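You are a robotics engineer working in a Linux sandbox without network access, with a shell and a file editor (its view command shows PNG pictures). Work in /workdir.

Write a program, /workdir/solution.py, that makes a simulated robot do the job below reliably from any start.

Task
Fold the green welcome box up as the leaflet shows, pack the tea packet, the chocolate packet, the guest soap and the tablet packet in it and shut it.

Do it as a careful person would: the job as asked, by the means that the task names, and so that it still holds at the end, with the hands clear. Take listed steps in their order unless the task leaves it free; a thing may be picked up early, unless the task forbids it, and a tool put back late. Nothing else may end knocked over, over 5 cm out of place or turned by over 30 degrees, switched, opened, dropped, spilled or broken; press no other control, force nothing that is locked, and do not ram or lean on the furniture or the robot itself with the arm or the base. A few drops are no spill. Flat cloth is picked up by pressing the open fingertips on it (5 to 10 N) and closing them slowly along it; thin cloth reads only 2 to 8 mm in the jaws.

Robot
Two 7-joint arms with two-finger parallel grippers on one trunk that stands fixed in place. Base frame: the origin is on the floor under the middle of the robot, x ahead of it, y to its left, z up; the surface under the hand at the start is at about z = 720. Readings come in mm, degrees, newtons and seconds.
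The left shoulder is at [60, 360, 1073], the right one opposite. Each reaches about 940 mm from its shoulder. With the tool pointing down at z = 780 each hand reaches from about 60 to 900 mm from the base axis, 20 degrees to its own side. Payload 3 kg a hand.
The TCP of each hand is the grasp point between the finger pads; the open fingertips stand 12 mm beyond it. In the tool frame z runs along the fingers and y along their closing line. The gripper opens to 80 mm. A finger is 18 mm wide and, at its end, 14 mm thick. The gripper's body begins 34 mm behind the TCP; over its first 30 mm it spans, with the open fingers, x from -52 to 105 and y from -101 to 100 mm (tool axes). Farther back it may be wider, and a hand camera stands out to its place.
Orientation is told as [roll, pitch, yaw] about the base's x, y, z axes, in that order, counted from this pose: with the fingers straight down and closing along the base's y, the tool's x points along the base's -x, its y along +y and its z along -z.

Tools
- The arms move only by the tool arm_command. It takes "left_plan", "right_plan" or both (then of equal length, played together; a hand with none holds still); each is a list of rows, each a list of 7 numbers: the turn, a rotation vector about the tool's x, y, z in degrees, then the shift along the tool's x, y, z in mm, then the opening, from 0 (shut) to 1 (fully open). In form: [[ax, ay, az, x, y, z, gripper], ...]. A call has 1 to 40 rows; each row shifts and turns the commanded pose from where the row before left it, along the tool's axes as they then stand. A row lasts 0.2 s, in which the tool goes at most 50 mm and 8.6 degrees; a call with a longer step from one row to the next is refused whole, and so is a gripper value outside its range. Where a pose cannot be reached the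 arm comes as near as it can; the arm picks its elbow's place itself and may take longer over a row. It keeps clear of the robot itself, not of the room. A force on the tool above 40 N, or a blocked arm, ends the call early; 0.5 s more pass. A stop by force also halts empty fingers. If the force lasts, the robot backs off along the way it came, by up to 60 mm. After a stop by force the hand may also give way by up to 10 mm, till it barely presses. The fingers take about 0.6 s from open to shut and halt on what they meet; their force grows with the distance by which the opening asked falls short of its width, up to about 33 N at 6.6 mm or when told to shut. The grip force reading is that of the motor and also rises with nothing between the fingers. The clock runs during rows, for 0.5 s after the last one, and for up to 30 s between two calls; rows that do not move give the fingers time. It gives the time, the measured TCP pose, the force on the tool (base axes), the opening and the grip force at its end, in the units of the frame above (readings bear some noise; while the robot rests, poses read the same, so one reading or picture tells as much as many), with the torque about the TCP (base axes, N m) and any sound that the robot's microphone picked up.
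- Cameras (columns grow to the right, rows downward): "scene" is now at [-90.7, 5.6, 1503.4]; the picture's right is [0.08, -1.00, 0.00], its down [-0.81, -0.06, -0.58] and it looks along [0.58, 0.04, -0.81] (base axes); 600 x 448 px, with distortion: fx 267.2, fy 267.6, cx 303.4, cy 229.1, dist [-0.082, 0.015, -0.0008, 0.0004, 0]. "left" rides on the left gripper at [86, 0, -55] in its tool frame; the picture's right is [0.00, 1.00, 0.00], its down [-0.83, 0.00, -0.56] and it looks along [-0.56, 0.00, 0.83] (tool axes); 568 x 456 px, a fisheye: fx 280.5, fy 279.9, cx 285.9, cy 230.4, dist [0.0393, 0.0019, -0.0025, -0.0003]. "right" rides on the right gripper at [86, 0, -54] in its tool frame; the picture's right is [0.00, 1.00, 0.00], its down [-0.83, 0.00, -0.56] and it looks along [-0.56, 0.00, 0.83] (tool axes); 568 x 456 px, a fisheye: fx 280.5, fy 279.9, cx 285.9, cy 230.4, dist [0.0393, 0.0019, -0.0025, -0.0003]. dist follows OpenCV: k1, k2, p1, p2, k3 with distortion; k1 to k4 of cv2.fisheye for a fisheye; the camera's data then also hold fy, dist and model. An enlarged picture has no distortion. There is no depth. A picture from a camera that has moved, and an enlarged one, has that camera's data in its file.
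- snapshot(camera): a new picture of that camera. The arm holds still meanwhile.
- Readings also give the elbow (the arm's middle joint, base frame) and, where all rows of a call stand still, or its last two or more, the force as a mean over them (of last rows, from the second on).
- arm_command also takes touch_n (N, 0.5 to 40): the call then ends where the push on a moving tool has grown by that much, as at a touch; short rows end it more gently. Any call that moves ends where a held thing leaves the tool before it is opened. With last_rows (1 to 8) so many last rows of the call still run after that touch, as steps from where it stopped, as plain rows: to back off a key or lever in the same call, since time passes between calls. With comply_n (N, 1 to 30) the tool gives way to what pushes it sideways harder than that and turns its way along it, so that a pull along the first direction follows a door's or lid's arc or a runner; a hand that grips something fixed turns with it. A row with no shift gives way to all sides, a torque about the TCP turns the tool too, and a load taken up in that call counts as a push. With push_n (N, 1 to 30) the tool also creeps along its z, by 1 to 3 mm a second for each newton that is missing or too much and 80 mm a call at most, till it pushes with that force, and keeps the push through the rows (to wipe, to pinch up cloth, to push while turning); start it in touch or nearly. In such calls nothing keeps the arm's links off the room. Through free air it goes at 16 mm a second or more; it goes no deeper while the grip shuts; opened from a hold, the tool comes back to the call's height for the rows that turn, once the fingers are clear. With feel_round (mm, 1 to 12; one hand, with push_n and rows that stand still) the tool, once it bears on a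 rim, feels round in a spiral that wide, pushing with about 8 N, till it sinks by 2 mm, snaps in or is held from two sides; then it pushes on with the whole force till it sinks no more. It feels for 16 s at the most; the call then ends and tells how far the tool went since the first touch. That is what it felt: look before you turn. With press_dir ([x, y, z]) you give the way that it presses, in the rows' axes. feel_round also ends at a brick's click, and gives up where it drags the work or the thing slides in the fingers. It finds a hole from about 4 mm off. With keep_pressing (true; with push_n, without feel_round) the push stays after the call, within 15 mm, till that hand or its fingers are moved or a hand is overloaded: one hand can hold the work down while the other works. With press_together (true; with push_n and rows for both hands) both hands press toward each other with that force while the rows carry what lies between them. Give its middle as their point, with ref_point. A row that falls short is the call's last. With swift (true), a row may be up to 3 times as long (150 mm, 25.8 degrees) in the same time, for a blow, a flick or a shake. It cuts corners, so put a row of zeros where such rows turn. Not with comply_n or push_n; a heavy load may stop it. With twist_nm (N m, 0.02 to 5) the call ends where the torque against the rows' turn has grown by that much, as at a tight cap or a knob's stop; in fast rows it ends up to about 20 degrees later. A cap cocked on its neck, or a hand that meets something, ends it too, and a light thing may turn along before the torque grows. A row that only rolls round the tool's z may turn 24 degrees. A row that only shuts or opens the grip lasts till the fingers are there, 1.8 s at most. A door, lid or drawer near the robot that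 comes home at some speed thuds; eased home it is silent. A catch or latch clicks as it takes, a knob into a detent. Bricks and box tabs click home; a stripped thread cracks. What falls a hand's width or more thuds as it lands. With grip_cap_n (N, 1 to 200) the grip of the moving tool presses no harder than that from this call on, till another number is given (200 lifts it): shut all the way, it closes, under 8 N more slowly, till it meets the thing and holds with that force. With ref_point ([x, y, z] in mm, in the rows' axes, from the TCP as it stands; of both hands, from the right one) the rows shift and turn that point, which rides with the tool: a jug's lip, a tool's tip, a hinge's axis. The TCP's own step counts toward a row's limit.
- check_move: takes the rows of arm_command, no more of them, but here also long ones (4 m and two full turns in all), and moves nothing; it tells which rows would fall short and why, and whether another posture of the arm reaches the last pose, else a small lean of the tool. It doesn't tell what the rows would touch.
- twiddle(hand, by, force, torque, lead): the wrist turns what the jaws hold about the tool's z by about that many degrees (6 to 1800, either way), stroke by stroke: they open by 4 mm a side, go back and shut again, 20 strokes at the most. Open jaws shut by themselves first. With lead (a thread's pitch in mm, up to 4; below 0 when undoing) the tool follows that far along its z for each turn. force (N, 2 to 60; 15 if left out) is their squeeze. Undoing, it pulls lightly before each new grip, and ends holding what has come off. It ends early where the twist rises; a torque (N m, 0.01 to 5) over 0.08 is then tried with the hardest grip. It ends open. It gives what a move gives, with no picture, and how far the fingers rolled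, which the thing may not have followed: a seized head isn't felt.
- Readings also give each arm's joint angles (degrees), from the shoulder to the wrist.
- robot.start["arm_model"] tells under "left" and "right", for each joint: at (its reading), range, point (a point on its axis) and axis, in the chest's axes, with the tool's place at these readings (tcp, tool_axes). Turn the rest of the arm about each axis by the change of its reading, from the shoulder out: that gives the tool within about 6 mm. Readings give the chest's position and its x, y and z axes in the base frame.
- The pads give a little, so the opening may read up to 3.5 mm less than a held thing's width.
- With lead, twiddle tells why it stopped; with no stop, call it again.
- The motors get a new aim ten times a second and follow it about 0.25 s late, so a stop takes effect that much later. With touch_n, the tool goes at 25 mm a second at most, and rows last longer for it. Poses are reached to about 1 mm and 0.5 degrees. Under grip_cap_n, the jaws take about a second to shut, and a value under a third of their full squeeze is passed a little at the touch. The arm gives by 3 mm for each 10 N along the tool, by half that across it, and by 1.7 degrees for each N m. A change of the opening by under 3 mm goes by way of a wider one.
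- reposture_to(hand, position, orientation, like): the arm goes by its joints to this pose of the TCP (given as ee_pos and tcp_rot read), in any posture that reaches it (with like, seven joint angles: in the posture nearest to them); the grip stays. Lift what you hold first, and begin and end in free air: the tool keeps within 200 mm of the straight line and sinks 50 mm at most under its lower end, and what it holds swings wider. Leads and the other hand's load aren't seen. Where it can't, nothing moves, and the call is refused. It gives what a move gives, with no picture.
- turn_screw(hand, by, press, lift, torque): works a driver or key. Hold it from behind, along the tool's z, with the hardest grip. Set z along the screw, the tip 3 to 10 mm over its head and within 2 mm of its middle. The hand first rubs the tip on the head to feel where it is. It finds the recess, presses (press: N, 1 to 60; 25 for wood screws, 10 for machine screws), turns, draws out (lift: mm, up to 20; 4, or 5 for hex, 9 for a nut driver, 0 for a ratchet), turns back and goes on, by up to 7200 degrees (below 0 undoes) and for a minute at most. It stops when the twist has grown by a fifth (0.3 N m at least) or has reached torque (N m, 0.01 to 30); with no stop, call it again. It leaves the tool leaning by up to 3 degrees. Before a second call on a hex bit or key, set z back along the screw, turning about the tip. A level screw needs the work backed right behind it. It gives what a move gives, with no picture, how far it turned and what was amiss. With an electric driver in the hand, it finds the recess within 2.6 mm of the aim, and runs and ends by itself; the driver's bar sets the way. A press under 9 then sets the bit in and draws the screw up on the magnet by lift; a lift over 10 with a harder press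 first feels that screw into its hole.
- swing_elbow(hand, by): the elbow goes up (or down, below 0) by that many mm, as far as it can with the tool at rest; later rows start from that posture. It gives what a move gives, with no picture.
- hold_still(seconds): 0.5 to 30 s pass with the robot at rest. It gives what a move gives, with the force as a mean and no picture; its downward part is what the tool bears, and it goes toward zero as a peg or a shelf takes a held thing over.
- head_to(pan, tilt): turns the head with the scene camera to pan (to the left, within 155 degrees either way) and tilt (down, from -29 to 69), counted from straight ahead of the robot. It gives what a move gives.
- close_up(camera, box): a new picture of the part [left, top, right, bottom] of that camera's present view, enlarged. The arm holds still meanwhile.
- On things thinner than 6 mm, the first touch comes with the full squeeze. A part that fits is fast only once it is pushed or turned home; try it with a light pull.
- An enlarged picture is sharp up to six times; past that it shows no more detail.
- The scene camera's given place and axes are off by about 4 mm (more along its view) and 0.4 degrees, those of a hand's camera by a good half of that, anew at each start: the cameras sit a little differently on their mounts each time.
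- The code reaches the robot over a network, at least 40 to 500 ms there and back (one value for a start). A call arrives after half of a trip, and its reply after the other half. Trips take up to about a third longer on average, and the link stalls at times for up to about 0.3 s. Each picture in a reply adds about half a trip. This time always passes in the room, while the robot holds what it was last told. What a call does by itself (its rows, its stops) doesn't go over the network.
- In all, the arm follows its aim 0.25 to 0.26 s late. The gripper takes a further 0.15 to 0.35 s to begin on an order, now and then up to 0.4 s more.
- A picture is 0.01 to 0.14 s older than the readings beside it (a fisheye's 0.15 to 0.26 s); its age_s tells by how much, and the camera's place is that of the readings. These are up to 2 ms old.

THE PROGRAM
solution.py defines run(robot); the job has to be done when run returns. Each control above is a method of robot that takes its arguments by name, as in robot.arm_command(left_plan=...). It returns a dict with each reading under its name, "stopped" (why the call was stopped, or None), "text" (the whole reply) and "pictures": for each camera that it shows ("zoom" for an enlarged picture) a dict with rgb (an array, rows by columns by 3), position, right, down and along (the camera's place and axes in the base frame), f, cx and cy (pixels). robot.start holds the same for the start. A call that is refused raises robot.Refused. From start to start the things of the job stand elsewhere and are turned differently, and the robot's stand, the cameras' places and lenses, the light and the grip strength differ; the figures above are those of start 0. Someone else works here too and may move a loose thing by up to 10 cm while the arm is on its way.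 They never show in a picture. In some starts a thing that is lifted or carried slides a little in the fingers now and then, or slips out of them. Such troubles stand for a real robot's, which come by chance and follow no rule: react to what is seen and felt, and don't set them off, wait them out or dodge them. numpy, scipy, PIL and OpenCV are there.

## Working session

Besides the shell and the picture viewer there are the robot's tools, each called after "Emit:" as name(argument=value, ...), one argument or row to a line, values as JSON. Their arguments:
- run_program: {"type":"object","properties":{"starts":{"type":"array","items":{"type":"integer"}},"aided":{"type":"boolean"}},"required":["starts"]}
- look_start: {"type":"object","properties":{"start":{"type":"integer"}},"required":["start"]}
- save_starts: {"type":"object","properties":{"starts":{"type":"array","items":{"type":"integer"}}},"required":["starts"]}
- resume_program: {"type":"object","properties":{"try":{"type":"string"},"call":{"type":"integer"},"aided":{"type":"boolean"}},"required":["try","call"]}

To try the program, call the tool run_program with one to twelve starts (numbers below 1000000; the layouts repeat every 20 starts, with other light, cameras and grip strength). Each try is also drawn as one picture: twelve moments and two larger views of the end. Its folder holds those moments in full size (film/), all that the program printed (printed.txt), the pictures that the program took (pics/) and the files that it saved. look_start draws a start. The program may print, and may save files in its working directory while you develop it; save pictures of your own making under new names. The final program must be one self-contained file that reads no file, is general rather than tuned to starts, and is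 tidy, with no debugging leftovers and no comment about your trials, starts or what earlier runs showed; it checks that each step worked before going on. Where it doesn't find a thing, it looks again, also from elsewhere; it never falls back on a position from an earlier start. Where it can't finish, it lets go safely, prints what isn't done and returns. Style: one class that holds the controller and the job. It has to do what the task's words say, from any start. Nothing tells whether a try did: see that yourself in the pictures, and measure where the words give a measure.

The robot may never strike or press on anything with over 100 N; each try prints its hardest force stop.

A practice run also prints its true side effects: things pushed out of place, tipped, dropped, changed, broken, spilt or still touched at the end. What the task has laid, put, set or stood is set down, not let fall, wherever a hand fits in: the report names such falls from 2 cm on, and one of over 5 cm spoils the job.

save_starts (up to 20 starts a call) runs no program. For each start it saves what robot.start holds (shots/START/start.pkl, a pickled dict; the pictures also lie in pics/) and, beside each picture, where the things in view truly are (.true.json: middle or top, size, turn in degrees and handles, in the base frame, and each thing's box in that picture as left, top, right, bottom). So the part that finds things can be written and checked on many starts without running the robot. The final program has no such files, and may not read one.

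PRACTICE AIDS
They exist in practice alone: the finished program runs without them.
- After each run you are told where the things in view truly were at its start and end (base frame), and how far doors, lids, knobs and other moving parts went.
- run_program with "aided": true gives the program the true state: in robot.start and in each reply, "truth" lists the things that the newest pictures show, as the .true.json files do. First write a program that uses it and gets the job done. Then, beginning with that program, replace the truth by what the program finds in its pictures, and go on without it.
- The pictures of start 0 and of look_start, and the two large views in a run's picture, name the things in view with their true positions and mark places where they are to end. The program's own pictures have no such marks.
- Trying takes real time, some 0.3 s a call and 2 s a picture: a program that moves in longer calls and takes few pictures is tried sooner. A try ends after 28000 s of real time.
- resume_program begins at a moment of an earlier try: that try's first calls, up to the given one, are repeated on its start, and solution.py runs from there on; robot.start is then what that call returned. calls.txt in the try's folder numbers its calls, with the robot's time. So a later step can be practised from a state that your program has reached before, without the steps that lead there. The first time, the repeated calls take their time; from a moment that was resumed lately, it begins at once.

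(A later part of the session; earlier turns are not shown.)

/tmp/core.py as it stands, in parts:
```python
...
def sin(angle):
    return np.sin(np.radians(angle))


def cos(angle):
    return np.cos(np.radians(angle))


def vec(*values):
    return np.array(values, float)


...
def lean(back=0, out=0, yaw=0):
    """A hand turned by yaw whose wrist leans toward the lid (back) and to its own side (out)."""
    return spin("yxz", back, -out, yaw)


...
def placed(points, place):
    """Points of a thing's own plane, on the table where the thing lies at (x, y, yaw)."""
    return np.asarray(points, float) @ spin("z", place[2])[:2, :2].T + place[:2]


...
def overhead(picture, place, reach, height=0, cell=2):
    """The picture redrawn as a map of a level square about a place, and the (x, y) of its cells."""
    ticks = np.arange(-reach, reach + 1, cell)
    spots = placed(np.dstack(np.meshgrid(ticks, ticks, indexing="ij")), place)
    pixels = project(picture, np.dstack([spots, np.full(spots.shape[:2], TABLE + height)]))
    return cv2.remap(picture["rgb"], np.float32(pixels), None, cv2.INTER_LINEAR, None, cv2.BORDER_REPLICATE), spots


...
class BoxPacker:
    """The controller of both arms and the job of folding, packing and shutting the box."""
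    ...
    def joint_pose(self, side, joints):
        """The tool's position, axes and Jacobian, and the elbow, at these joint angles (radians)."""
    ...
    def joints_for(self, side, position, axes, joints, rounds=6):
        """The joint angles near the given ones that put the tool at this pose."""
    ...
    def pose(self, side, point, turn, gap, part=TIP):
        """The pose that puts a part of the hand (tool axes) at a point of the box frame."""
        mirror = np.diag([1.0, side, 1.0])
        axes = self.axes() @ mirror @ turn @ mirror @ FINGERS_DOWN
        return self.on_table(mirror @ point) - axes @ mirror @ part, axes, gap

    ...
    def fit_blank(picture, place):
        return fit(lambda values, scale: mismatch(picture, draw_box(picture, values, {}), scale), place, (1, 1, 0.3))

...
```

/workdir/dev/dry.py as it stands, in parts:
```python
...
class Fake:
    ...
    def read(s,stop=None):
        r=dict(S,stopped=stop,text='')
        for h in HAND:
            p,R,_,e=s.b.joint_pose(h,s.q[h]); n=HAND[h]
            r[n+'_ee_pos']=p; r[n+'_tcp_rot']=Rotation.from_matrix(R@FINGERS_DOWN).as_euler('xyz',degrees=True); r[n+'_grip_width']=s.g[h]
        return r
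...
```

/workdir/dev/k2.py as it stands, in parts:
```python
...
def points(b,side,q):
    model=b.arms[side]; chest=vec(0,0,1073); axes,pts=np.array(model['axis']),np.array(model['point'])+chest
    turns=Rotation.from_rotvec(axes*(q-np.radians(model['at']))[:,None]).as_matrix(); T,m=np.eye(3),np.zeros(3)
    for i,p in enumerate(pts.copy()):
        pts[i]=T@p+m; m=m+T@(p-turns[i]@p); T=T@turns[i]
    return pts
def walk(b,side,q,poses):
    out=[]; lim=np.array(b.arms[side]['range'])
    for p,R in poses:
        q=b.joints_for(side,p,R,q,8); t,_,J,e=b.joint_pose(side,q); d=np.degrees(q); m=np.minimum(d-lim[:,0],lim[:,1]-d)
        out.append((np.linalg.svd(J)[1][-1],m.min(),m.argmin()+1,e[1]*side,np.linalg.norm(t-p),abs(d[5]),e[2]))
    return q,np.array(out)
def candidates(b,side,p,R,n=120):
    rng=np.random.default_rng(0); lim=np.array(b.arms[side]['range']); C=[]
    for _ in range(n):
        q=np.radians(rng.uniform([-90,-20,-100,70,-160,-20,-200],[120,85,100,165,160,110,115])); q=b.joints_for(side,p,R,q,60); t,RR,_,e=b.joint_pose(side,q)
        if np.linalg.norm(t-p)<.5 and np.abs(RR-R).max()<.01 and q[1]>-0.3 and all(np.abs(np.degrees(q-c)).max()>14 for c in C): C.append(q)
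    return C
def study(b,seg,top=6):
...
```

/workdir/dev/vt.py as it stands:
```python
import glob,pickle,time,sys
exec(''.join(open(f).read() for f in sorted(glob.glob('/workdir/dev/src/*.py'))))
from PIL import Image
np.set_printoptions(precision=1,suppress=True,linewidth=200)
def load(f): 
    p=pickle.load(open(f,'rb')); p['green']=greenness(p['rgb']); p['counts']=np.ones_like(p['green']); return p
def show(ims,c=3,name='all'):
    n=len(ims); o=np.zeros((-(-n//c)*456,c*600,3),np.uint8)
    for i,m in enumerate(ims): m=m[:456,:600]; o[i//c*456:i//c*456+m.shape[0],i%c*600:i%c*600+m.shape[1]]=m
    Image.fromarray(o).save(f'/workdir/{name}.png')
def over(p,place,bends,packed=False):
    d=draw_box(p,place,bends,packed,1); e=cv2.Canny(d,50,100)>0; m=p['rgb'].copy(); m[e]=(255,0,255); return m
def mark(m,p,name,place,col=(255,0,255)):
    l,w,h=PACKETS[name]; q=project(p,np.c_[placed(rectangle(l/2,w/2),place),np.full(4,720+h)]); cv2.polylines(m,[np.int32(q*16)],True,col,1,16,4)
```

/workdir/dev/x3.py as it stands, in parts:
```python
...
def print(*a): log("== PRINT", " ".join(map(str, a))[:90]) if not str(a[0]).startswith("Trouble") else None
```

```bash
cd /workdir/dev; cat > t26.py <<'EOF'
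from vt import *
import sys
p=load(sorted(glob.glob('/workdir/runs/091_start25/p0*_left.pkl'))[0]); p2=load(sorted(glob.glob('/workdir/runs/091_start25/p0*_left.pkl'))[1])
out=[]
for q in (p,p2):
    pl=BoxPacker.fit_blank(q,q['place'])
    for s in (1,-1):
        c=vec(*placed((0,190*s),pl),pl[2]); v,_=overhead(q,c,75,3,0.35); v=np.ascontiguousarray(v)
        for k in range(-50,51,10): cv2.line(v,(0,int((75+k)/.35)),(8,int((75+k)/.35)),(255,0,0))
        for k in (219.2,224): x=int((75+(k-190)*s)/.35); cv2.line(v,(x,0),(x,40),(255,0,0))
        out.append(v)
Image.fromarray(np.hstack(out)).save('/workdir/all.png')
EOF
python3 t26.py; sed -n 23,64p steps.py
```

```text
def front_pinch(b,B,sg,a=70):
    h=HAND[sg]; b.go(h,g=.5); repost(b,h,pinch_pose(B,sg,a,95,.5),[-15,22,47,147,-70,12,5])
    b.move({h:[pinch_pose(B,sg,a,24,.5),S]},v=15); b.sync(h);b.move({h:[pinch_pose(B,sg,a,24,.5),S]},v=15); b.go(h,g=0,log='pinch'); b.angles()
def side_lift(b,B,sg,N=5,h1=15,top=92):
    P,H=HAND[sg],HAND[-sg]; nm='left' if sg>0 else 'right'
    repost(b,P,mp(B,sg,(0,245,110),0,0,-90),[-20,30,35,145,-50,20,-30])
    ls=(59.1,6.75,55); ed=lambda a:chain(a,A(.8,.8)*min(a,14),ls)[0]
    aa=np.arange(0,30.1,1.); path=[(120.85-ed(a)[0],ed(a)[1]) for a in aa]
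    p2,pose,rho=edge_lift(b,P,B,(-11,sg*219.2),(0,-sg),B.T(-90*sg),sg,N,h1,path,between=lambda:press(b,H,B,14,(0,0)),W=22,bias=8,end=2)
    c2=A(-9,-25,12); q=B.R.T@(p2-B.o)*A(1,sg,1); ov=17-q[2]
    al0=np.degrees(np.arctan2(15.5,q[1]-98.3)); r0=np.hypot(15.5,q[1]-98.3); print(q,al0,r0)
    def pt(al):
        r=r0-np.interp(al,[al0,25],[0,3]); lu=np.interp(al,[25,60],[rho,22])
        return mp(B,sg,(q[0],98.3+r*cos(al),1.5+r*sin(al)-ov),-lu,0,-92,c2)
    a0=al0
    for a in (25,45,70,top):
        r=b.move({P:[pt(t) for t in steps(a0,a,3)]},v=12,log=f'to{a}'); b.angles(); a0=a
        if r['stopped'] or b.truth[nm+' outer wall']['now']<4: return
    b.note(b.r.hold_still(seconds=3)); b.angles()
    b.move({P:[pt(t) for t in steps(top,45,8)]},v=25,log='back'); b.angles(); b.by(P,[10,30*sg,30]); b.angles(); joints(b)
def swing_front(b,B,sg,a,n=14):
    h=HAND[sg]; b.move({h:[S]*3},push_n=3,press_dir=list(b.cmd[h][1].T@A(0,0,-1)))
    b.move({h:[pinch_pose(B,sg,a,24,0),S]},v=3,w=4,log='swing'); b.sync(h); b.move({h:[pinch_pose(B,sg,a,24,0),S]},v=3,w=4); press(b,h,B,n,(0,0)); b.angles()
def wall_pose(B,sg,a,r,g,v=73): return mp(B,sg,(-56.5-r*cos(a),v,1.5+r*sin(a)),a-90,15,90,g=g)
def wall_pinch(b,B,sg,a=70):
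    h=HAND[sg]; b.go(h,g=.45); repost(b,h,wall_pose(B,sg,a,115,.45,75),[-35,35,68,150,-102,35,-152])
    b.move({h:[wall_pose(B,sg,a,26,.45,68),S]},v=15); b.sync(h); b.move({h:[wall_pose(B,sg,a,26,.45,68),S]},v=15)
    b.go(h,g=.09); b.move({h:[wall_pose(B,sg,a,21,.09,70),wall_pose(B,sg,a,21,.09,76),S]},v=2,log='hook'); b.angles()
    b.move({h:[wall_pose(B,sg,a,21,.09,74.5),wall_pose(B,sg,a,10,.09,74.5)]},v=1,touch_n=2,log='palm'); b.angles()
    b.go(h,g=0,log='pinch'); b.angles(); p,R=b.meas(h); q=B.R.T@(p+R@A(0,0,12)-B.o); r=np.hypot(q[0]+56.5,q[2]-1.5); print('r',r,q); return r,q[1]*sg
def release(b,h,g=.45):
    b.move({h:[S]*3},push_n=3,press_dir=list(b.cmd[h][1].T@A(0,0,-1))); b.go(h,g=g); b.sync(h); b.go(h,b.cmd[h][0]-80*b.cmd[h][1][:,2],v=15); b.angles()
def roll(b,B,sg):
    P=HAND[sg]; W=roll_path(B,sg,45,-10)
    b.go(P,g=W[0][2]); repost(b,P,(W[0][0]+A(0,15*sg,30),W[0][1]),[39,22,-20,144,76,27,-52])
    b.move({P:W[:1]},v=15); b.sync(P)
    for i,j in ((1,5),(5,8),(8,10),(10,12),(12,14)):
        r=b.move({P:[w for w in W[i:j]]+[S]*2},v=8,log=f'W{j}'); b.angles()
        if r['stopped']: return
    b.move({P:[S]*8},push_n=15,log='palm'); b.angles()
    b.go(P,g=0,log='shut'); b.angles()
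    b.go(P,g=.5); b.angles(); b.by(P,[0,0,70]); b.angles()
```

View /workdir/all.png

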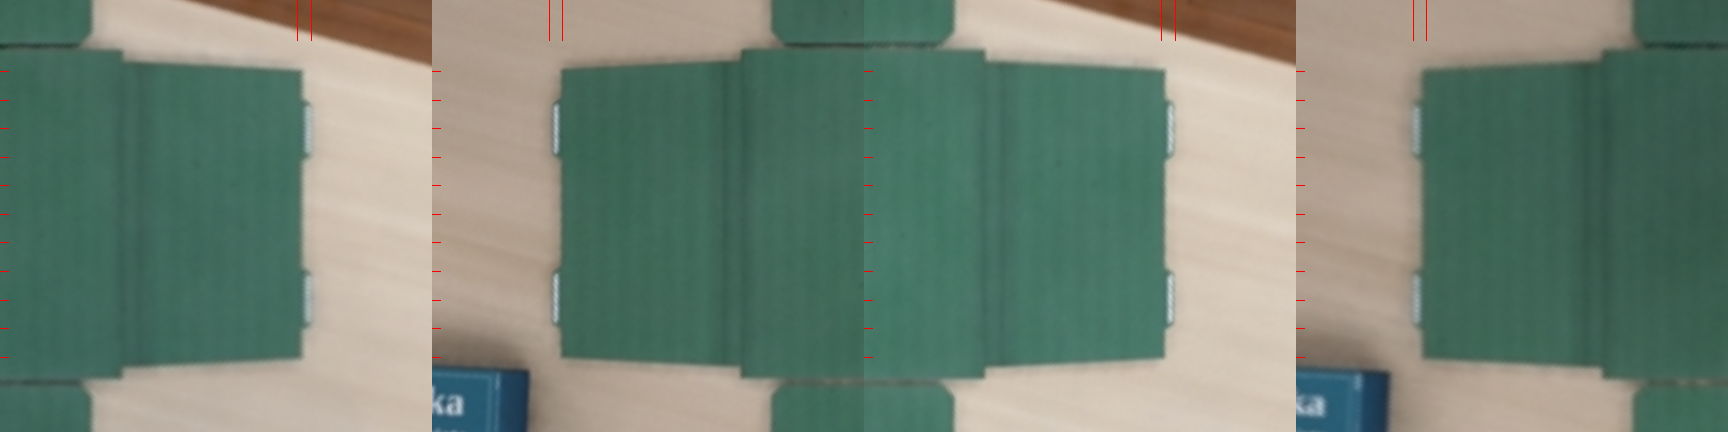

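```bash
cd /workdir/dev; cat > k3.py <<'EOF'
from k2 import *
f=Fake(); b=f.b=BoxPacker(f)
for X in (360,420,500):
  for ang in (76,90):
    b.place=vec(X,0,0)
    def P(a,r): return b.pose(-1,vec(-56.5-r*cos(a),64,1.5+r*sin(a)),lean(a-90,22,-90),0)[:2]
    poses=[P(90,110)]+[P(a,110) for a in np.linspace(90,ang,3)]+[P(ang,r) for r in (90,70,50,32)]+[P(a,32) for a in np.linspace(ang,93,4)]+[P(90,r) for r in (50,70,90,110)]
    study(b,dict(side=-1,name='leaning pinch',step='X%d a%d'%(X,ang),poses=poses),3)
EOF
OMP_NUM_THREADS=1 python3 k3.py
```

```text
## X360 a76 | leaning pinch right
 now -1.26 [-30,17,84,162,61,-4,-101]       sv 0.149/0.067 margin   0(j6)/  6(j4) elbow y 256..466 z1284 j6 4
      0.53 [70,3,-13,158,87,12,-118]        sv 0.107/0.136 margin   9(j5)/  8(j4) elbow y 181..424 z1338 j6 3
      0.37 [87,3,-30,158,87,13,-118]        sv 0.117/0.113 margin  15(j5)/  7(j4) elbow y 166..446 z1333 j6 4
      0.22 [53,3,4,158,87,12,-118]          sv 0.099/0.150 margin   3(j5)/  9(j4) elbow y 196..395 z1340 j6 2
## X360 a90 | leaning pinch right
 now  0.16 [-30,17,84,162,61,-4,-101]       sv 0.158/0.067 margin   7(j6)/  6(j4) elbow y 333..466 z1272 j6 3
      0.60 [53,3,4,158,87,12,-118]          sv 0.149/0.150 margin  16(j4)/  9(j4) elbow y 211..395 z1342 j6 11
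      0.54 [25,3,31,158,86,10,-118]         sv 0.108/0.145 margin  16(j4)/ 10(j4) elbow y 237..344 z1336 j6 5
      0.53 [70,3,-13,158,87,12,-118]        sv 0.152/0.136 margin  16(j4)/  8(j4) elbow y 195..424 z1342 j6 12
## X420 a76 | leaning pinch right
 now -1.00 [-20,14,66,156,50,4,-97]         sv 0.165/0.112 margin   0(j6)/ 18(j4) elbow y 242..353 z1266 j6 1
      0.63 [69,7,-21,152,77,17,-115]        sv 0.126/0.174 margin  22(j4)/ 14(j4) elbow y 172..439 z1327 j6 5
      0.53 [47,7,1,152,74,15,-114]          sv 0.106/0.178 margin  18(j5)/ 14(j4) elbow y 194..400 z1330 j6 3
      0.33 [83,8,-35,152,79,19,-116]        sv 0.144/0.150 margin  22(j4)/ 13(j4) elbow y 154..463 z1321 j6 7
## X420 a90 | leaning pinch right
 now  0.83 [-20,14,66,156,50,4,-97]         sv 0.165/0.112 margin  18(j4)/ 18(j4) elbow y 242..333 z1299 j6 1
      0.90 [69,7,-21,152,77,17,-115]        sv 0.188/0.174 margin  22(j4)/ 14(j4) elbow y 189..439 z1332 j6 17
      0.87 [47,7,1,152,74,15,-114]          sv 0.174/0.178 margin  22(j4)/ 14(j4) elbow y 217..400 z1334 j6 14
      0.80 [-19,14,64,156,52,4,-98]         sv 0.160/0.136 margin  18(j4)/ 18(j4) elbow y 249..333 z1299 j6 1
## X500 a76 | leaning pinch right
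 now  0.41 [-9,18,45,146,35,10,-90]         sv 0.170/0.209 margin   6(j6)/ 24(j4) elbow y 289..336 z1268 j6 2
      0.73 [65,15,-26,142,68,25,-113]       sv 0.150/0.240 margin  30(j4)/ 21(j4) elbow y 169..438 z1310 j6 9
      0.56 [42,13,-3,143,62,20,-109]        sv 0.112/0.229 margin  29(j4)/ 22(j4) elbow y 203..396 z1313 j6 4
      0.45 [-10,18,46,146,32,10,-89]        sv 0.180/0.208 margin   7(j6)/ 24(j4) elbow y 281..334 z1272 j6 2
## X500 a90 | leaning pinch right
 now  1.06 [-9,18,45,146,35,10,-90]         sv 0.212/0.209 margin  28(j4)/ 24(j4) elbow y 289..326 z1301 j6 0
      1.27 [65,15,-26,142,68,25,-113]       sv 0.255/0.240 margin  32(j4)/ 21(j4) elbow y 184..438 z1313 j6 25
      1.08 [-10,18,46,146,32,10,-89]        sv 0.216/0.208 margin  27(j4)/ 24(j4) elbow y 281..330 z1300 j6 0
      1.02 [42,13,-3,143,62,20,-109]        sv 0.204/0.229 margin  31(j4)/ 22(j4) elbow y 224..396 z1318 j6 16
```

```bash
cd /workdir/dev; cat > k4.py <<'EOF'
from k2 import *
from scipy.spatial.distance import cdist
f=Fake(); b=f.b=BoxPacker(f)
def body(side,q):
    P=points(b,side,q); t,R=b.joint_pose(side,q)[:2]
    return [np.linspace(P[3],P[4],20),np.r_[np.linspace(P[4],t-207*R[:,2],5),np.linspace(t-207*R[:,2],t-100*R[:,2],6)]]
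def apart(ql,qr):
    A,B=body(1,ql),body(-1,qr); return np.array([cdist(a,c).min() for a in A for c in B])
def follow(side,seed,poses):
    q=b.joints_for(side,*poses[0][:2],np.radians(seed),40); out=[]
    for (p0,R0,_),(p1,R1,_) in zip(poses,poses[1:]):
        tw=Rotation.from_matrix(R0.T@R1).as_rotvec()
        for t in np.linspace(0,1,6): q=b.joints_for(side,p0+t*(p1-p0),R0@Rotation.from_rotvec(t*tw).as_matrix(),q)
        out.append(q)
    return out
if __name__=='__main__':
  for X in (488,505):
    b.place=vec(X,0,0)
    roll=[b.pose(-1,vec(-10,v,z),lean(0,o),0) for v,z,o in ((260,65,20),(140,100,20),(110,90,20),(80,60,10),(79,42,3),(84,22,0),(93,22,0))]
    for rs in ([-22,20,33,148,35,16,-26],[-38,19,48,154,29,11,-20],[26,17,-12,144,60,27,-41]):
        qr=follow(-1,rs,roll); print('X',X,'roll',np.degrees(qr[4]).round(),b.joint_pose(-1,qr[4])[3].round())
        old=follow(1,[15,11,31,158,32,-10,101],[b.pose(1,vec(-56.5-r*cos(a),74,r*sin(a)),lean(a-90,15,90),0) for a,r in ((76,115),(76,18),(93.5,18))])[-1]
        print('   old brace',np.min([apart(old,q) for q in qr],0).round())
        for out,v in ((22,66),(15,73)):
          for ls in ([-9,18,45,146,35,10,-90],[15,13,22,145,52,15,-103],[42,13,-3,143,62,20,-109]):
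            ql=follow(1,ls,[b.pose(1,vec(-56.5,v,r),lean(0,out,-90),0) for r in (110,22)])[-1]
            print('   new',out,np.degrees(ql).round(),np.min([apart(ql,q) for q in qr],0).round(),'sv %.2f'%np.linalg.svd(b.joint_pose(1,ql)[2])[1][-1])
EOF
OMP_NUM_THREADS=1 python3 k4.py
```

```text
X 488 roll [ 35.  30.  -2. 134.   3.  16.  31.] [ 247. -230. 1307.]
   old brace [274. 255. 258. 191.]
   new 22 [ -4.  36.  39. 144.  32.  -4. -95.] [278. 263. 265. 198.] sv 0.26
   new 22 [   9.   32.   31.  138.   68.    2. -124.] [237. 222. 237. 198.] sv 0.13
   new 22 [  38.   28.    3.  136.   85.   15. -132.] [226. 209. 226. 198.] sv 0.19
   new 15 [  9.  30.  26. 144.  19.   0. -77.] [284. 267. 254. 192.] sv 0.26
   new 15 [ 17.  29.  22. 142.  42.   2. -96.] [258. 245. 254. 192.] sv 0.19
   new 15 [  39.   28.    4.  138.   67.   10. -114.] [231. 219. 231. 192.] sv 0.17
X 488 roll [ 31.  30.   2. 134.  -3.  16.  36.] [ 254. -241. 1307.]
   old brace [281. 255. 263. 191.]
   new 22 [ -4.  36.  39. 144.  32.  -4. -95.] [284. 263. 270. 198.] sv 0.26
   new 22 [   9.   32.   31.  138.   68.    2. -124.] [243. 222. 243. 198.] sv 0.13
   new 22 [  38.   28.    3.  136.   85.   15. -132.] [232. 209. 232. 198.] sv 0.19
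   new 15 [  9.  30.  26. 144.  19.   0. -77.] [291. 267. 259. 192.] sv 0.26
   new 15 [ 17.  29.  22. 142.  42.   2. -96.] [264. 245. 259. 192.] sv 0.19
   new 15 [  39.   28.    4.  138.   67.   10. -114.] [237. 220. 237. 192.] sv 0.17
X 488 roll [ 58.  32. -20. 133.  32.  19.  10.] [ 208. -178. 1300.]
   old brace [243. 243. 232. 191.]
   new 22 [ -4.  36.  39. 144.  32.  -4. -95.] [246. 246. 239. 198.] sv 0.26
   new 22 [   9.   32.   31.  138.   68.    2. -124.] [205. 205. 205. 198.] sv 0.13
   new 22 [  38.   28.    3.  136.   85.   15. -132.] [195. 195. 195. 195.] sv 0.19
   new 15 [  9.  30.  26. 144.  19.   0. -77.] [252. 252. 227. 192.] sv 0.26
   new 15 [ 17.  29.  22. 142.  42.   2. -96.] [226. 226. 224. 192.] sv 0.19
   new 15 [  39.   28.    4.  138.   67.   10. -114.] [199. 199. 199. 192.] sv 0.17
X 505 roll [ 34.  31.  -1. 132.   2.  18.  31.] [ 254. -232. 1302.]
   old brace [273. 254. 257. 191.]
   new 22 [ -3.  36.  37. 142.  30.  -2. -93.] [279. 264. 265. 198.] sv 0.27
   new 22 [  10.   32.   29.  137.   63.    4. -119.] [243. 229. 243. 198.] sv 0.16
   new 22 [  37.   29.    2.  134.   81.   16. -130.] [229. 213. 229. 198.] sv 0.20
   new 15 [  9.  31.  25. 142.  17.   2. -77.] [284. 267. 254. 192.] sv 0.27
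   new 15 [ 18.  30.  20. 140.  39.   4. -94.] [260. 247. 254. 192.] sv 0.21
   new 15 [  38.   29.    2.  136.   63.   12. -112.] [234. 222. 234. 192.] sv 0.19
X 505 roll [ 29.  31.   3. 132.  -4.  18.  36.] [ 261. -243. 1302.]
   old brace [279. 254. 262. 191.]
   new 22 [ -3.  36.  37. 142.  30.  -2. -93.] [286. 264. 270. 198.] sv 0.27
   new 22 [  10.   32.   29.  137.   63.    4. -119.] [249. 229. 249. 198.] sv 0.16
   new 22 [  37.   29.    2.  134.   81.   16. -130.] [235. 213. 235. 198.] sv 0.20
   new 15 [  9.  31.  25. 142.  17.   2. -77.] [290. 267. 259. 192.] sv 0.27
   new 15 [ 18.  30.  20. 140.  39.   4. -94.] [266. 247. 259. 192.] sv 0.21
   new 15 [  38.   29.    2.  136.   63.   12. -112.] [240. 223. 240. 192.] sv 0.19
X 505 roll [ 57.  33. -20. 130.  32.  21.  10.] [ 215. -176. 1294.]
   old brace [241. 241. 231. 191.]
   new 22 [ -3.  36.  37. 142.  30.  -2. -93.] [247. 247. 238. 198.] sv 0.27
   new 22 [  10.   32.   29.  137.   63.    4. -119.] [210. 210. 210. 198.] sv 0.16
   new 22 [  37.   29.    2.  134.   81.   16. -130.] [197. 197. 197. 197.] sv 0.20
   new 15 [  9.  31.  25. 142.  17.   2. -77.] [251. 251. 226. 192.] sv 0.27
   new 15 [ 18.  30.  20. 140.  39.   4. -94.] [227. 227. 225. 192.] sv 0.21
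   new 15 [  38.   29.    2.  136.   63.   12. -112.] [201. 201. 201. 192.] sv 0.19
```

```bash
cd /workdir/runs/091_start25; ls . film pics | head -60 | tr '\n' ' '; python3 -c "
from PIL import Image; import glob
print([Image.open(f).size for f in sorted(glob.glob('film/*'))][:3])"; grep "^42[6-8] " log.txt | cut -c1-420
```

```text
.: calls.txt film film.png log.txt p004_scene.pkl p005_scene.pkl p006_scene.pkl p008_left.pkl p010_left.pkl p012_scene.pkl p017_scene.pkl p018_scene.pkl p020_left.pkl p024_left.pkl p030_right.pkl p034_right.pkl p040_right.pkl p044_right.pkl p053_scene.pkl p054_scene.pkl p057_scene.pkl p071_scene.pkl p098_scene.pkl p123_scene.pkl p142_scene.pkl p154_scene.pkl p181_scene.pkl p193_scene.pkl p213_scene.pkl p233_scene.pkl p258_scene.pkl p283_scene.pkl p311_scene.pkl p339_scene.pkl p371_scene.pkl p399_scene.pkl p437_scene.pkl p438_scene.pkl p439_scene.pkl p444_scene.pkl p445_scene.pkl p460_scene.pkl p461_scene.pkl pics printed.txt solution.py state_123.txt state_14.txt state_142.txt state_154.txt state_181.txt state_193.txt state_213.txt state_233.txt state_258.txt state_283.txt state_311.txt state_339.txt state_371.txt [(640, 400), (640, 400), (640, 400)]
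426 t1069.2 let_go.withdraw r[ -2.3 -77.3  41.2] F[-0. 15. -3.] g49.5 STOP 2 (right hand): the arm was blocked (forearm on the oth the right forearm leant on something, up to 40 N bawa:78 frwa:90 lebaea:76 lefrea:76 leouwa:11 lewato:7 ribaea:77 rifrea:75 riouwa:10 riwato:22 B(492,-1,1,t0)
427 t1072.1 let_go.withdraw r[  0.8 -77.7  40.9] F[ 1. 17. -1.] g49.2 STOP 1 (left hand): the arm was blocked (forearm on the othe the left forearm leant on something, up to 45 N bawa:76 frwa:90 lebaea:76 lefrea:76 leouwa:12 lewato:7 ribaea:77 rifrea:73 riouwa:10 riwato:22 B(497,1,0,t0)
428 t1073.6 let_go.withdraw r[  3.1 -77.3  41. ] F[ 2. 16. -1.] g49.4  the left forearm leant on something, up to 46 N bawa:76 frwa:90 lebaea:76 lefrea:76 leouwa:13 lewato:7 ribaea:77 rifrea:73 riouwa:11 riwato:22 B(498,2,0,t0)
```

View /workdir/runs/091_start25/film.png

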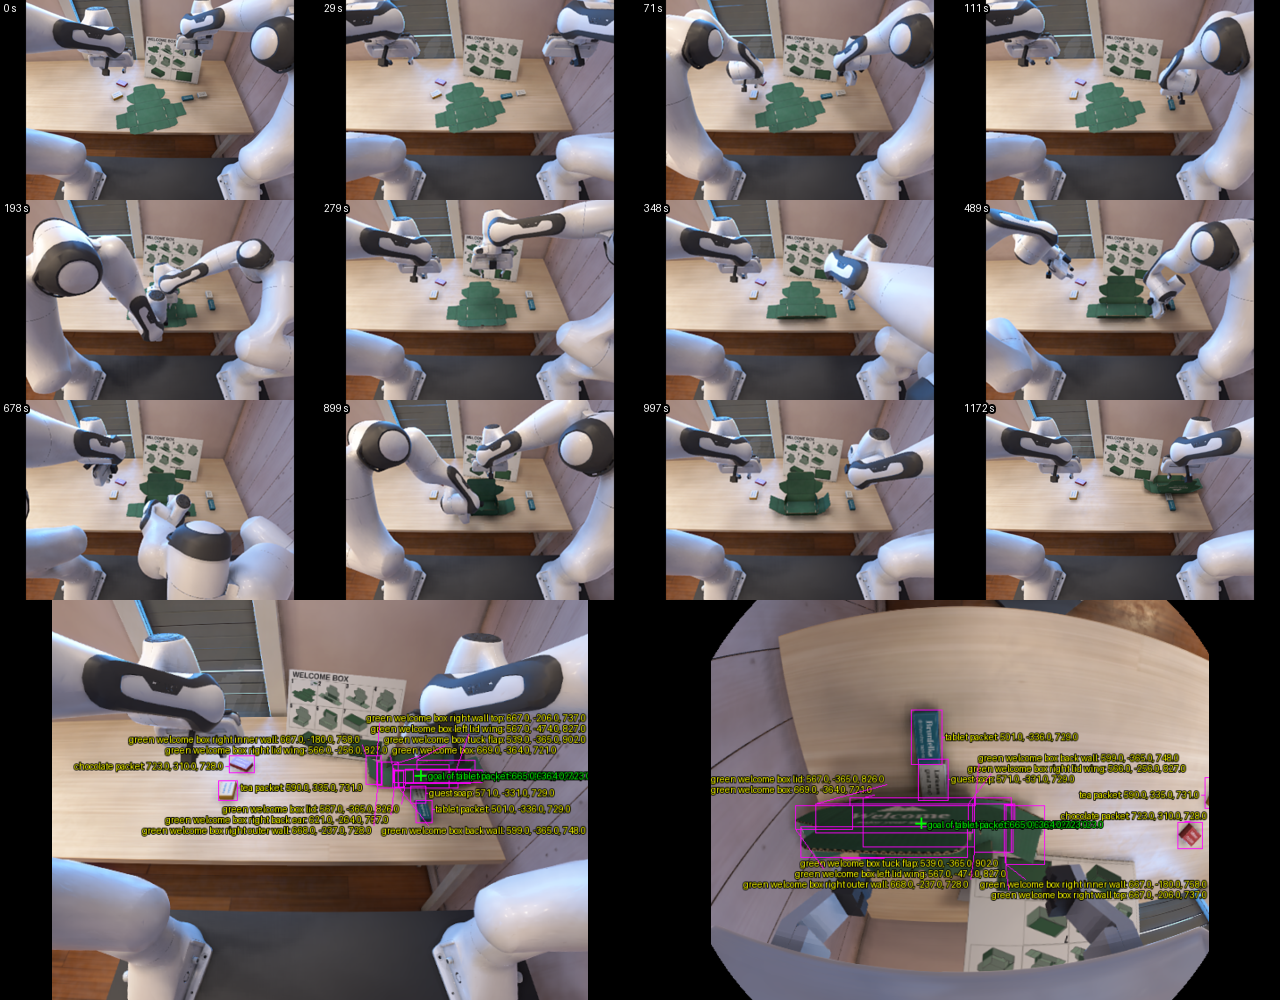

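```bash
cd /workdir/dev; python3 - <<'EOF'
s=open('k4.py').read()
a=s.index('def body'); c=s.index('def follow')
s=s[:a]+'''def body(side,q):
    P=points(b,side,q); t,R,J,_=b.joint_pose(side,q); n=-side*J[3:,5]; up=J[3:,4]*np.sign(J[3:,4]@(P[3]-P[4]))
    fore=np.r_[np.linspace(P[3],P[4]+220*up,10),np.linspace(P[4]+220*up,P[4]+130*up+75*n,4),np.linspace(P[4]+130*up+80*n,P[4]+85*n,6)]
    return [(fore,48),(np.r_[np.linspace(P[4],t-207*R[:,2],5),np.linspace(t-250*R[:,2],t-100*R[:,2],6)],48)]
def apart(ql,qr):
    A,B=body(1,ql),body(-1,qr); return np.array([cdist(a,c).min()-r-t for a,r in A for c,t in B])
'''+s[c:]
s=s.replace('(488,505)','(488,)').replace("[42,13,-3,143,62,20,-109]):","[42,13,-3,143,62,20,-109],[60,15,-22,142,67,24,-112]):")
open('k4.py','w').write(s)
EOF
OMP_NUM_THREADS=1 python3 k4.py
```

```text
X 488 roll [ 35.  30.  -2. 134.   3.  16.  31.] [ 247. -230. 1307.]
   old brace [ 21.  94. 101.  95.]
   new 22 [ -4.  36.  39. 144.  32.  -4. -95.] [ 25.  97. 104. 102.] sv 0.26
   new 22 [   9.   32.   31.  138.   68.    2. -124.] [  9.  46.  64. 102.] sv 0.13
   new 22 [  38.   28.    3.  136.   85.   15. -132.] [ 16.  35.  55. 102.] sv 0.19
   new 22 [  56.   29.  -15.  136.   90.   23. -133.] [ 17.  35.  54. 102.] sv 0.25
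   new 15 [  9.  30.  26. 144.  19.   0. -77.] [ 34. 113. 101.  96.] sv 0.26
   new 15 [ 17.  29.  22. 142.  42.   2. -96.] [ 1. 75. 83. 96.] sv 0.19
   new 15 [  39.   28.    4.  138.   67.   10. -114.] [-14.  43.  57.  96.] sv 0.17
   new 15 [  57.   29.  -14.  137.   77.   18. -119.] [-14.  34.  49.  96.] sv 0.22
X 488 roll [ 31.  30.   2. 134.  -3.  16.  36.] [ 254. -241. 1307.]
   old brace [ 30.  96. 111.  95.]
   new 22 [ -4.  36.  39. 144.  32.  -4. -95.] [ 34.  99. 113. 102.] sv 0.26
   new 22 [   9.   32.   31.  138.   68.    2. -124.] [ 18.  46.  74. 102.] sv 0.13
   new 22 [  38.   28.    3.  136.   85.   15. -132.] [ 25.  35.  64. 102.] sv 0.19
   new 22 [  56.   29.  -15.  136.   90.   23. -133.] [ 26.  35.  64. 102.] sv 0.25
   new 15 [  9.  30.  26. 144.  19.   0. -77.] [ 42. 116. 110.  96.] sv 0.26
   new 15 [ 17.  29.  22. 142.  42.   2. -96.] [10. 78. 92. 96.] sv 0.19
   new 15 [  39.   28.    4.  138.   67.   10. -114.] [-5. 43. 66. 96.] sv 0.17
   new 15 [  57.   29.  -14.  137.   77.   18. -119.] [-5. 34. 59. 96.] sv 0.22
X 488 roll [ 58.  32. -20. 133.  32.  19.  10.] [ 208. -178. 1300.]
   old brace [-15.  69.  58.  95.]
   new 22 [ -4.  36.  39. 144.  32.  -4. -95.] [-12.  73.  64. 102.] sv 0.26
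   new 22 [   9.   32.   31.  138.   68.    2. -124.] [-34.  39.  24. 102.] sv 0.13
   new 22 [  38.   28.    3.  136.   85.   15. -132.] [-26.  35.  14.  99.] sv 0.19
   new 22 [  56.   29.  -15.  136.   90.   23. -133.] [-25.  34.  13.  98.] sv 0.25
   new 15 [  9.  30.  26. 144.  19.   0. -77.] [ 1. 84. 58. 96.] sv 0.26
   new 15 [ 17.  29.  22. 142.  42.   2. -96.] [-36.  49.  44.  96.] sv 0.19
   new 15 [  39.   28.    4.  138.   67.   10. -114.] [-57.  25.  18.  96.] sv 0.17
   new 15 [  57.   29.  -14.  137.   77.   18. -119.] [-57.  20.  10.  95.] sv 0.22
```

```bash
cd /workdir/dev; cat > k5.py <<'EOF'
from k4 import *
def dense(poses):
    out=[poses[0][:2]]
    for (p0,R0,_),(p1,R1,_) in zip(poses,poses[1:]):
        tw=Rotation.from_matrix(R0.T@R1).as_rotvec(); n=int(max(np.linalg.norm(p1-p0)/25,np.linalg.norm(tw)/.12))+1
        out+=[(p0+t*(p1-p0),R0@Rotation.from_rotvec(t*tw).as_matrix()) for t in np.arange(1,n+1)/n]
    return out
def family(side,poses,n=250,need=.14):
    poses=dense(poses); p,R=poses[0]; above=vec(*p[:2],max(p[2],880)); aside=vec(np.clip(above[0],420,560),side*np.clip(side*above[1]+50,190,260),1010)
    back=[(x,R) for x in np.r_[np.linspace(p,above,5),np.linspace(above,aside,10)]]; out=[]
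    for q in candidates(b,side,p,R,n):
        _,w=walk(b,side,q,poses); _,u=walk(b,side,q,back)
        if w[:,0].min()<need or u[:,0].min()<.09 or min(w[:,1].min(),u[:,1].min())<7 or max(w[:,3].max(),u[:,3].max())>450 or w[:,3].min()<140: continue
        qs=[q]
        for pp in poses[1:]: qs.append(b.joints_for(side,*pp,qs[-1]))
        out.append((qs,'%s sv %.2f/%.2f m%.0f/%.0f e%.0f-%.0f'%(str(np.degrees(q).round().astype(int).tolist()).replace(' ',''),w[:,0].min(),u[:,0].min(),w[:,1].min(),u[:,1].min(),w[:,3].min(),max(w[:,3].max(),u[:,3].max()))))
    return out
def pairs(H,W,top=8):
    r=[(min(apart(h[0][-1],q).min() for q in w[0][::2]),h[1],w[1]) for h in H for w in W]
    for x in sorted(r,reverse=True)[:top]: print('%.0f'%x[0],x[1],'|',x[2])
if __name__=='__main__':
    b.place=vec(float(sys.argv[1]),0,0)
    W=family(-1,[b.pose(-1,vec(-10,v,z),lean(0,o),0) for v,z,o in ((235,95,20),(140,100,20),(110,90,20),(80,60,10),(79,42,3),(84,22,0),(93,22,0),(93,90,0))])
    for out,v in ((22,66),(30,62)):
        H=family(1,[b.pose(1,vec(-56.5,v,r),lean(0,out,-90),0) for r in (110,22)]); print(out,len(H),len(W)); pairs(H,W)
EOF
OMP_NUM_THREADS=1 python3 k5.py 500
```

```text
22 4 5
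42 [-10,18,46,147,33,10,-89] sv 0.22/0.21 m27/24 e325-329 | [-38,19,49,149,21,16,-11] sv 0.26/0.21 m25/25 e248-406
28 [64,15,-26,142,69,25,-113] sv 0.25/0.24 m32/21 e179-438 | [-38,19,49,149,21,16,-11] sv 0.26/0.21 m25/25 e248-406
27 [42,13,-3,143,62,20,-110] sv 0.20/0.23 m31/21 e221-396 | [-38,19,49,149,21,16,-11] sv 0.26/0.21 m25/25 e248-406
26 [-10,18,46,147,33,10,-89] sv 0.22/0.21 m27/24 e325-329 | [-17,14,30,147,39,20,-24] sv 0.24/0.25 m27/26 e229-362
22 [16,14,22,144,53,15,-104] sv 0.15/0.21 m30/22 e278-350 | [-38,19,49,149,21,16,-11] sv 0.26/0.21 m25/25 e248-406
13 [64,15,-26,142,69,25,-113] sv 0.25/0.24 m32/21 e179-438 | [-17,14,30,147,39,20,-24] sv 0.24/0.25 m27/26 e229-362
12 [42,13,-3,143,62,20,-110] sv 0.20/0.23 m31/21 e221-396 | [-17,14,30,147,39,20,-24] sv 0.24/0.25 m27/26 e229-362
11 [-10,18,46,147,33,10,-89] sv 0.22/0.21 m27/24 e325-329 | [5,13,9,146,48,24,-31] sv 0.24/0.27 m28/26 e208-353
30 4 5
64 [57,15,-20,141,81,29,-127] sv 0.28/0.27 m33/20 e191-424 | [-38,19,49,149,21,16,-11] sv 0.26/0.21 m25/25 e248-406
64 [40,14,-4,142,78,25,-126] sv 0.26/0.26 m32/21 e222-393 | [-38,19,49,149,21,16,-11] sv 0.26/0.21 m25/25 e248-406
64 [15,15,22,142,73,19,-124] sv 0.18/0.23 m32/22 e276-347 | [-38,19,49,149,21,16,-11] sv 0.26/0.21 m25/25 e248-406
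55 [15,15,22,142,73,19,-124] sv 0.18/0.23 m32/22 e276-347 | [-17,14,30,147,39,20,-24] sv 0.24/0.25 m27/26 e229-362
55 [-12,20,49,144,61,11,-116] sv 0.15/0.20 m29/23 e334-358 | [-38,19,49,149,21,16,-11] sv 0.26/0.21 m25/25 e248-406
54 [40,14,-4,142,78,25,-126] sv 0.26/0.26 m32/21 e222-393 | [-17,14,30,147,39,20,-24] sv 0.24/0.25 m27/26 e229-362
52 [57,15,-20,141,81,29,-127] sv 0.28/0.27 m33/20 e191-424 | [-17,14,30,147,39,20,-24] sv 0.24/0.25 m27/26 e229-362
38 [-12,20,49,144,61,11,-116] sv 0.15/0.20 m29/23 e334-358 | [-17,14,30,147,39,20,-24] sv 0.24/0.25 m27/26 e229-362
```

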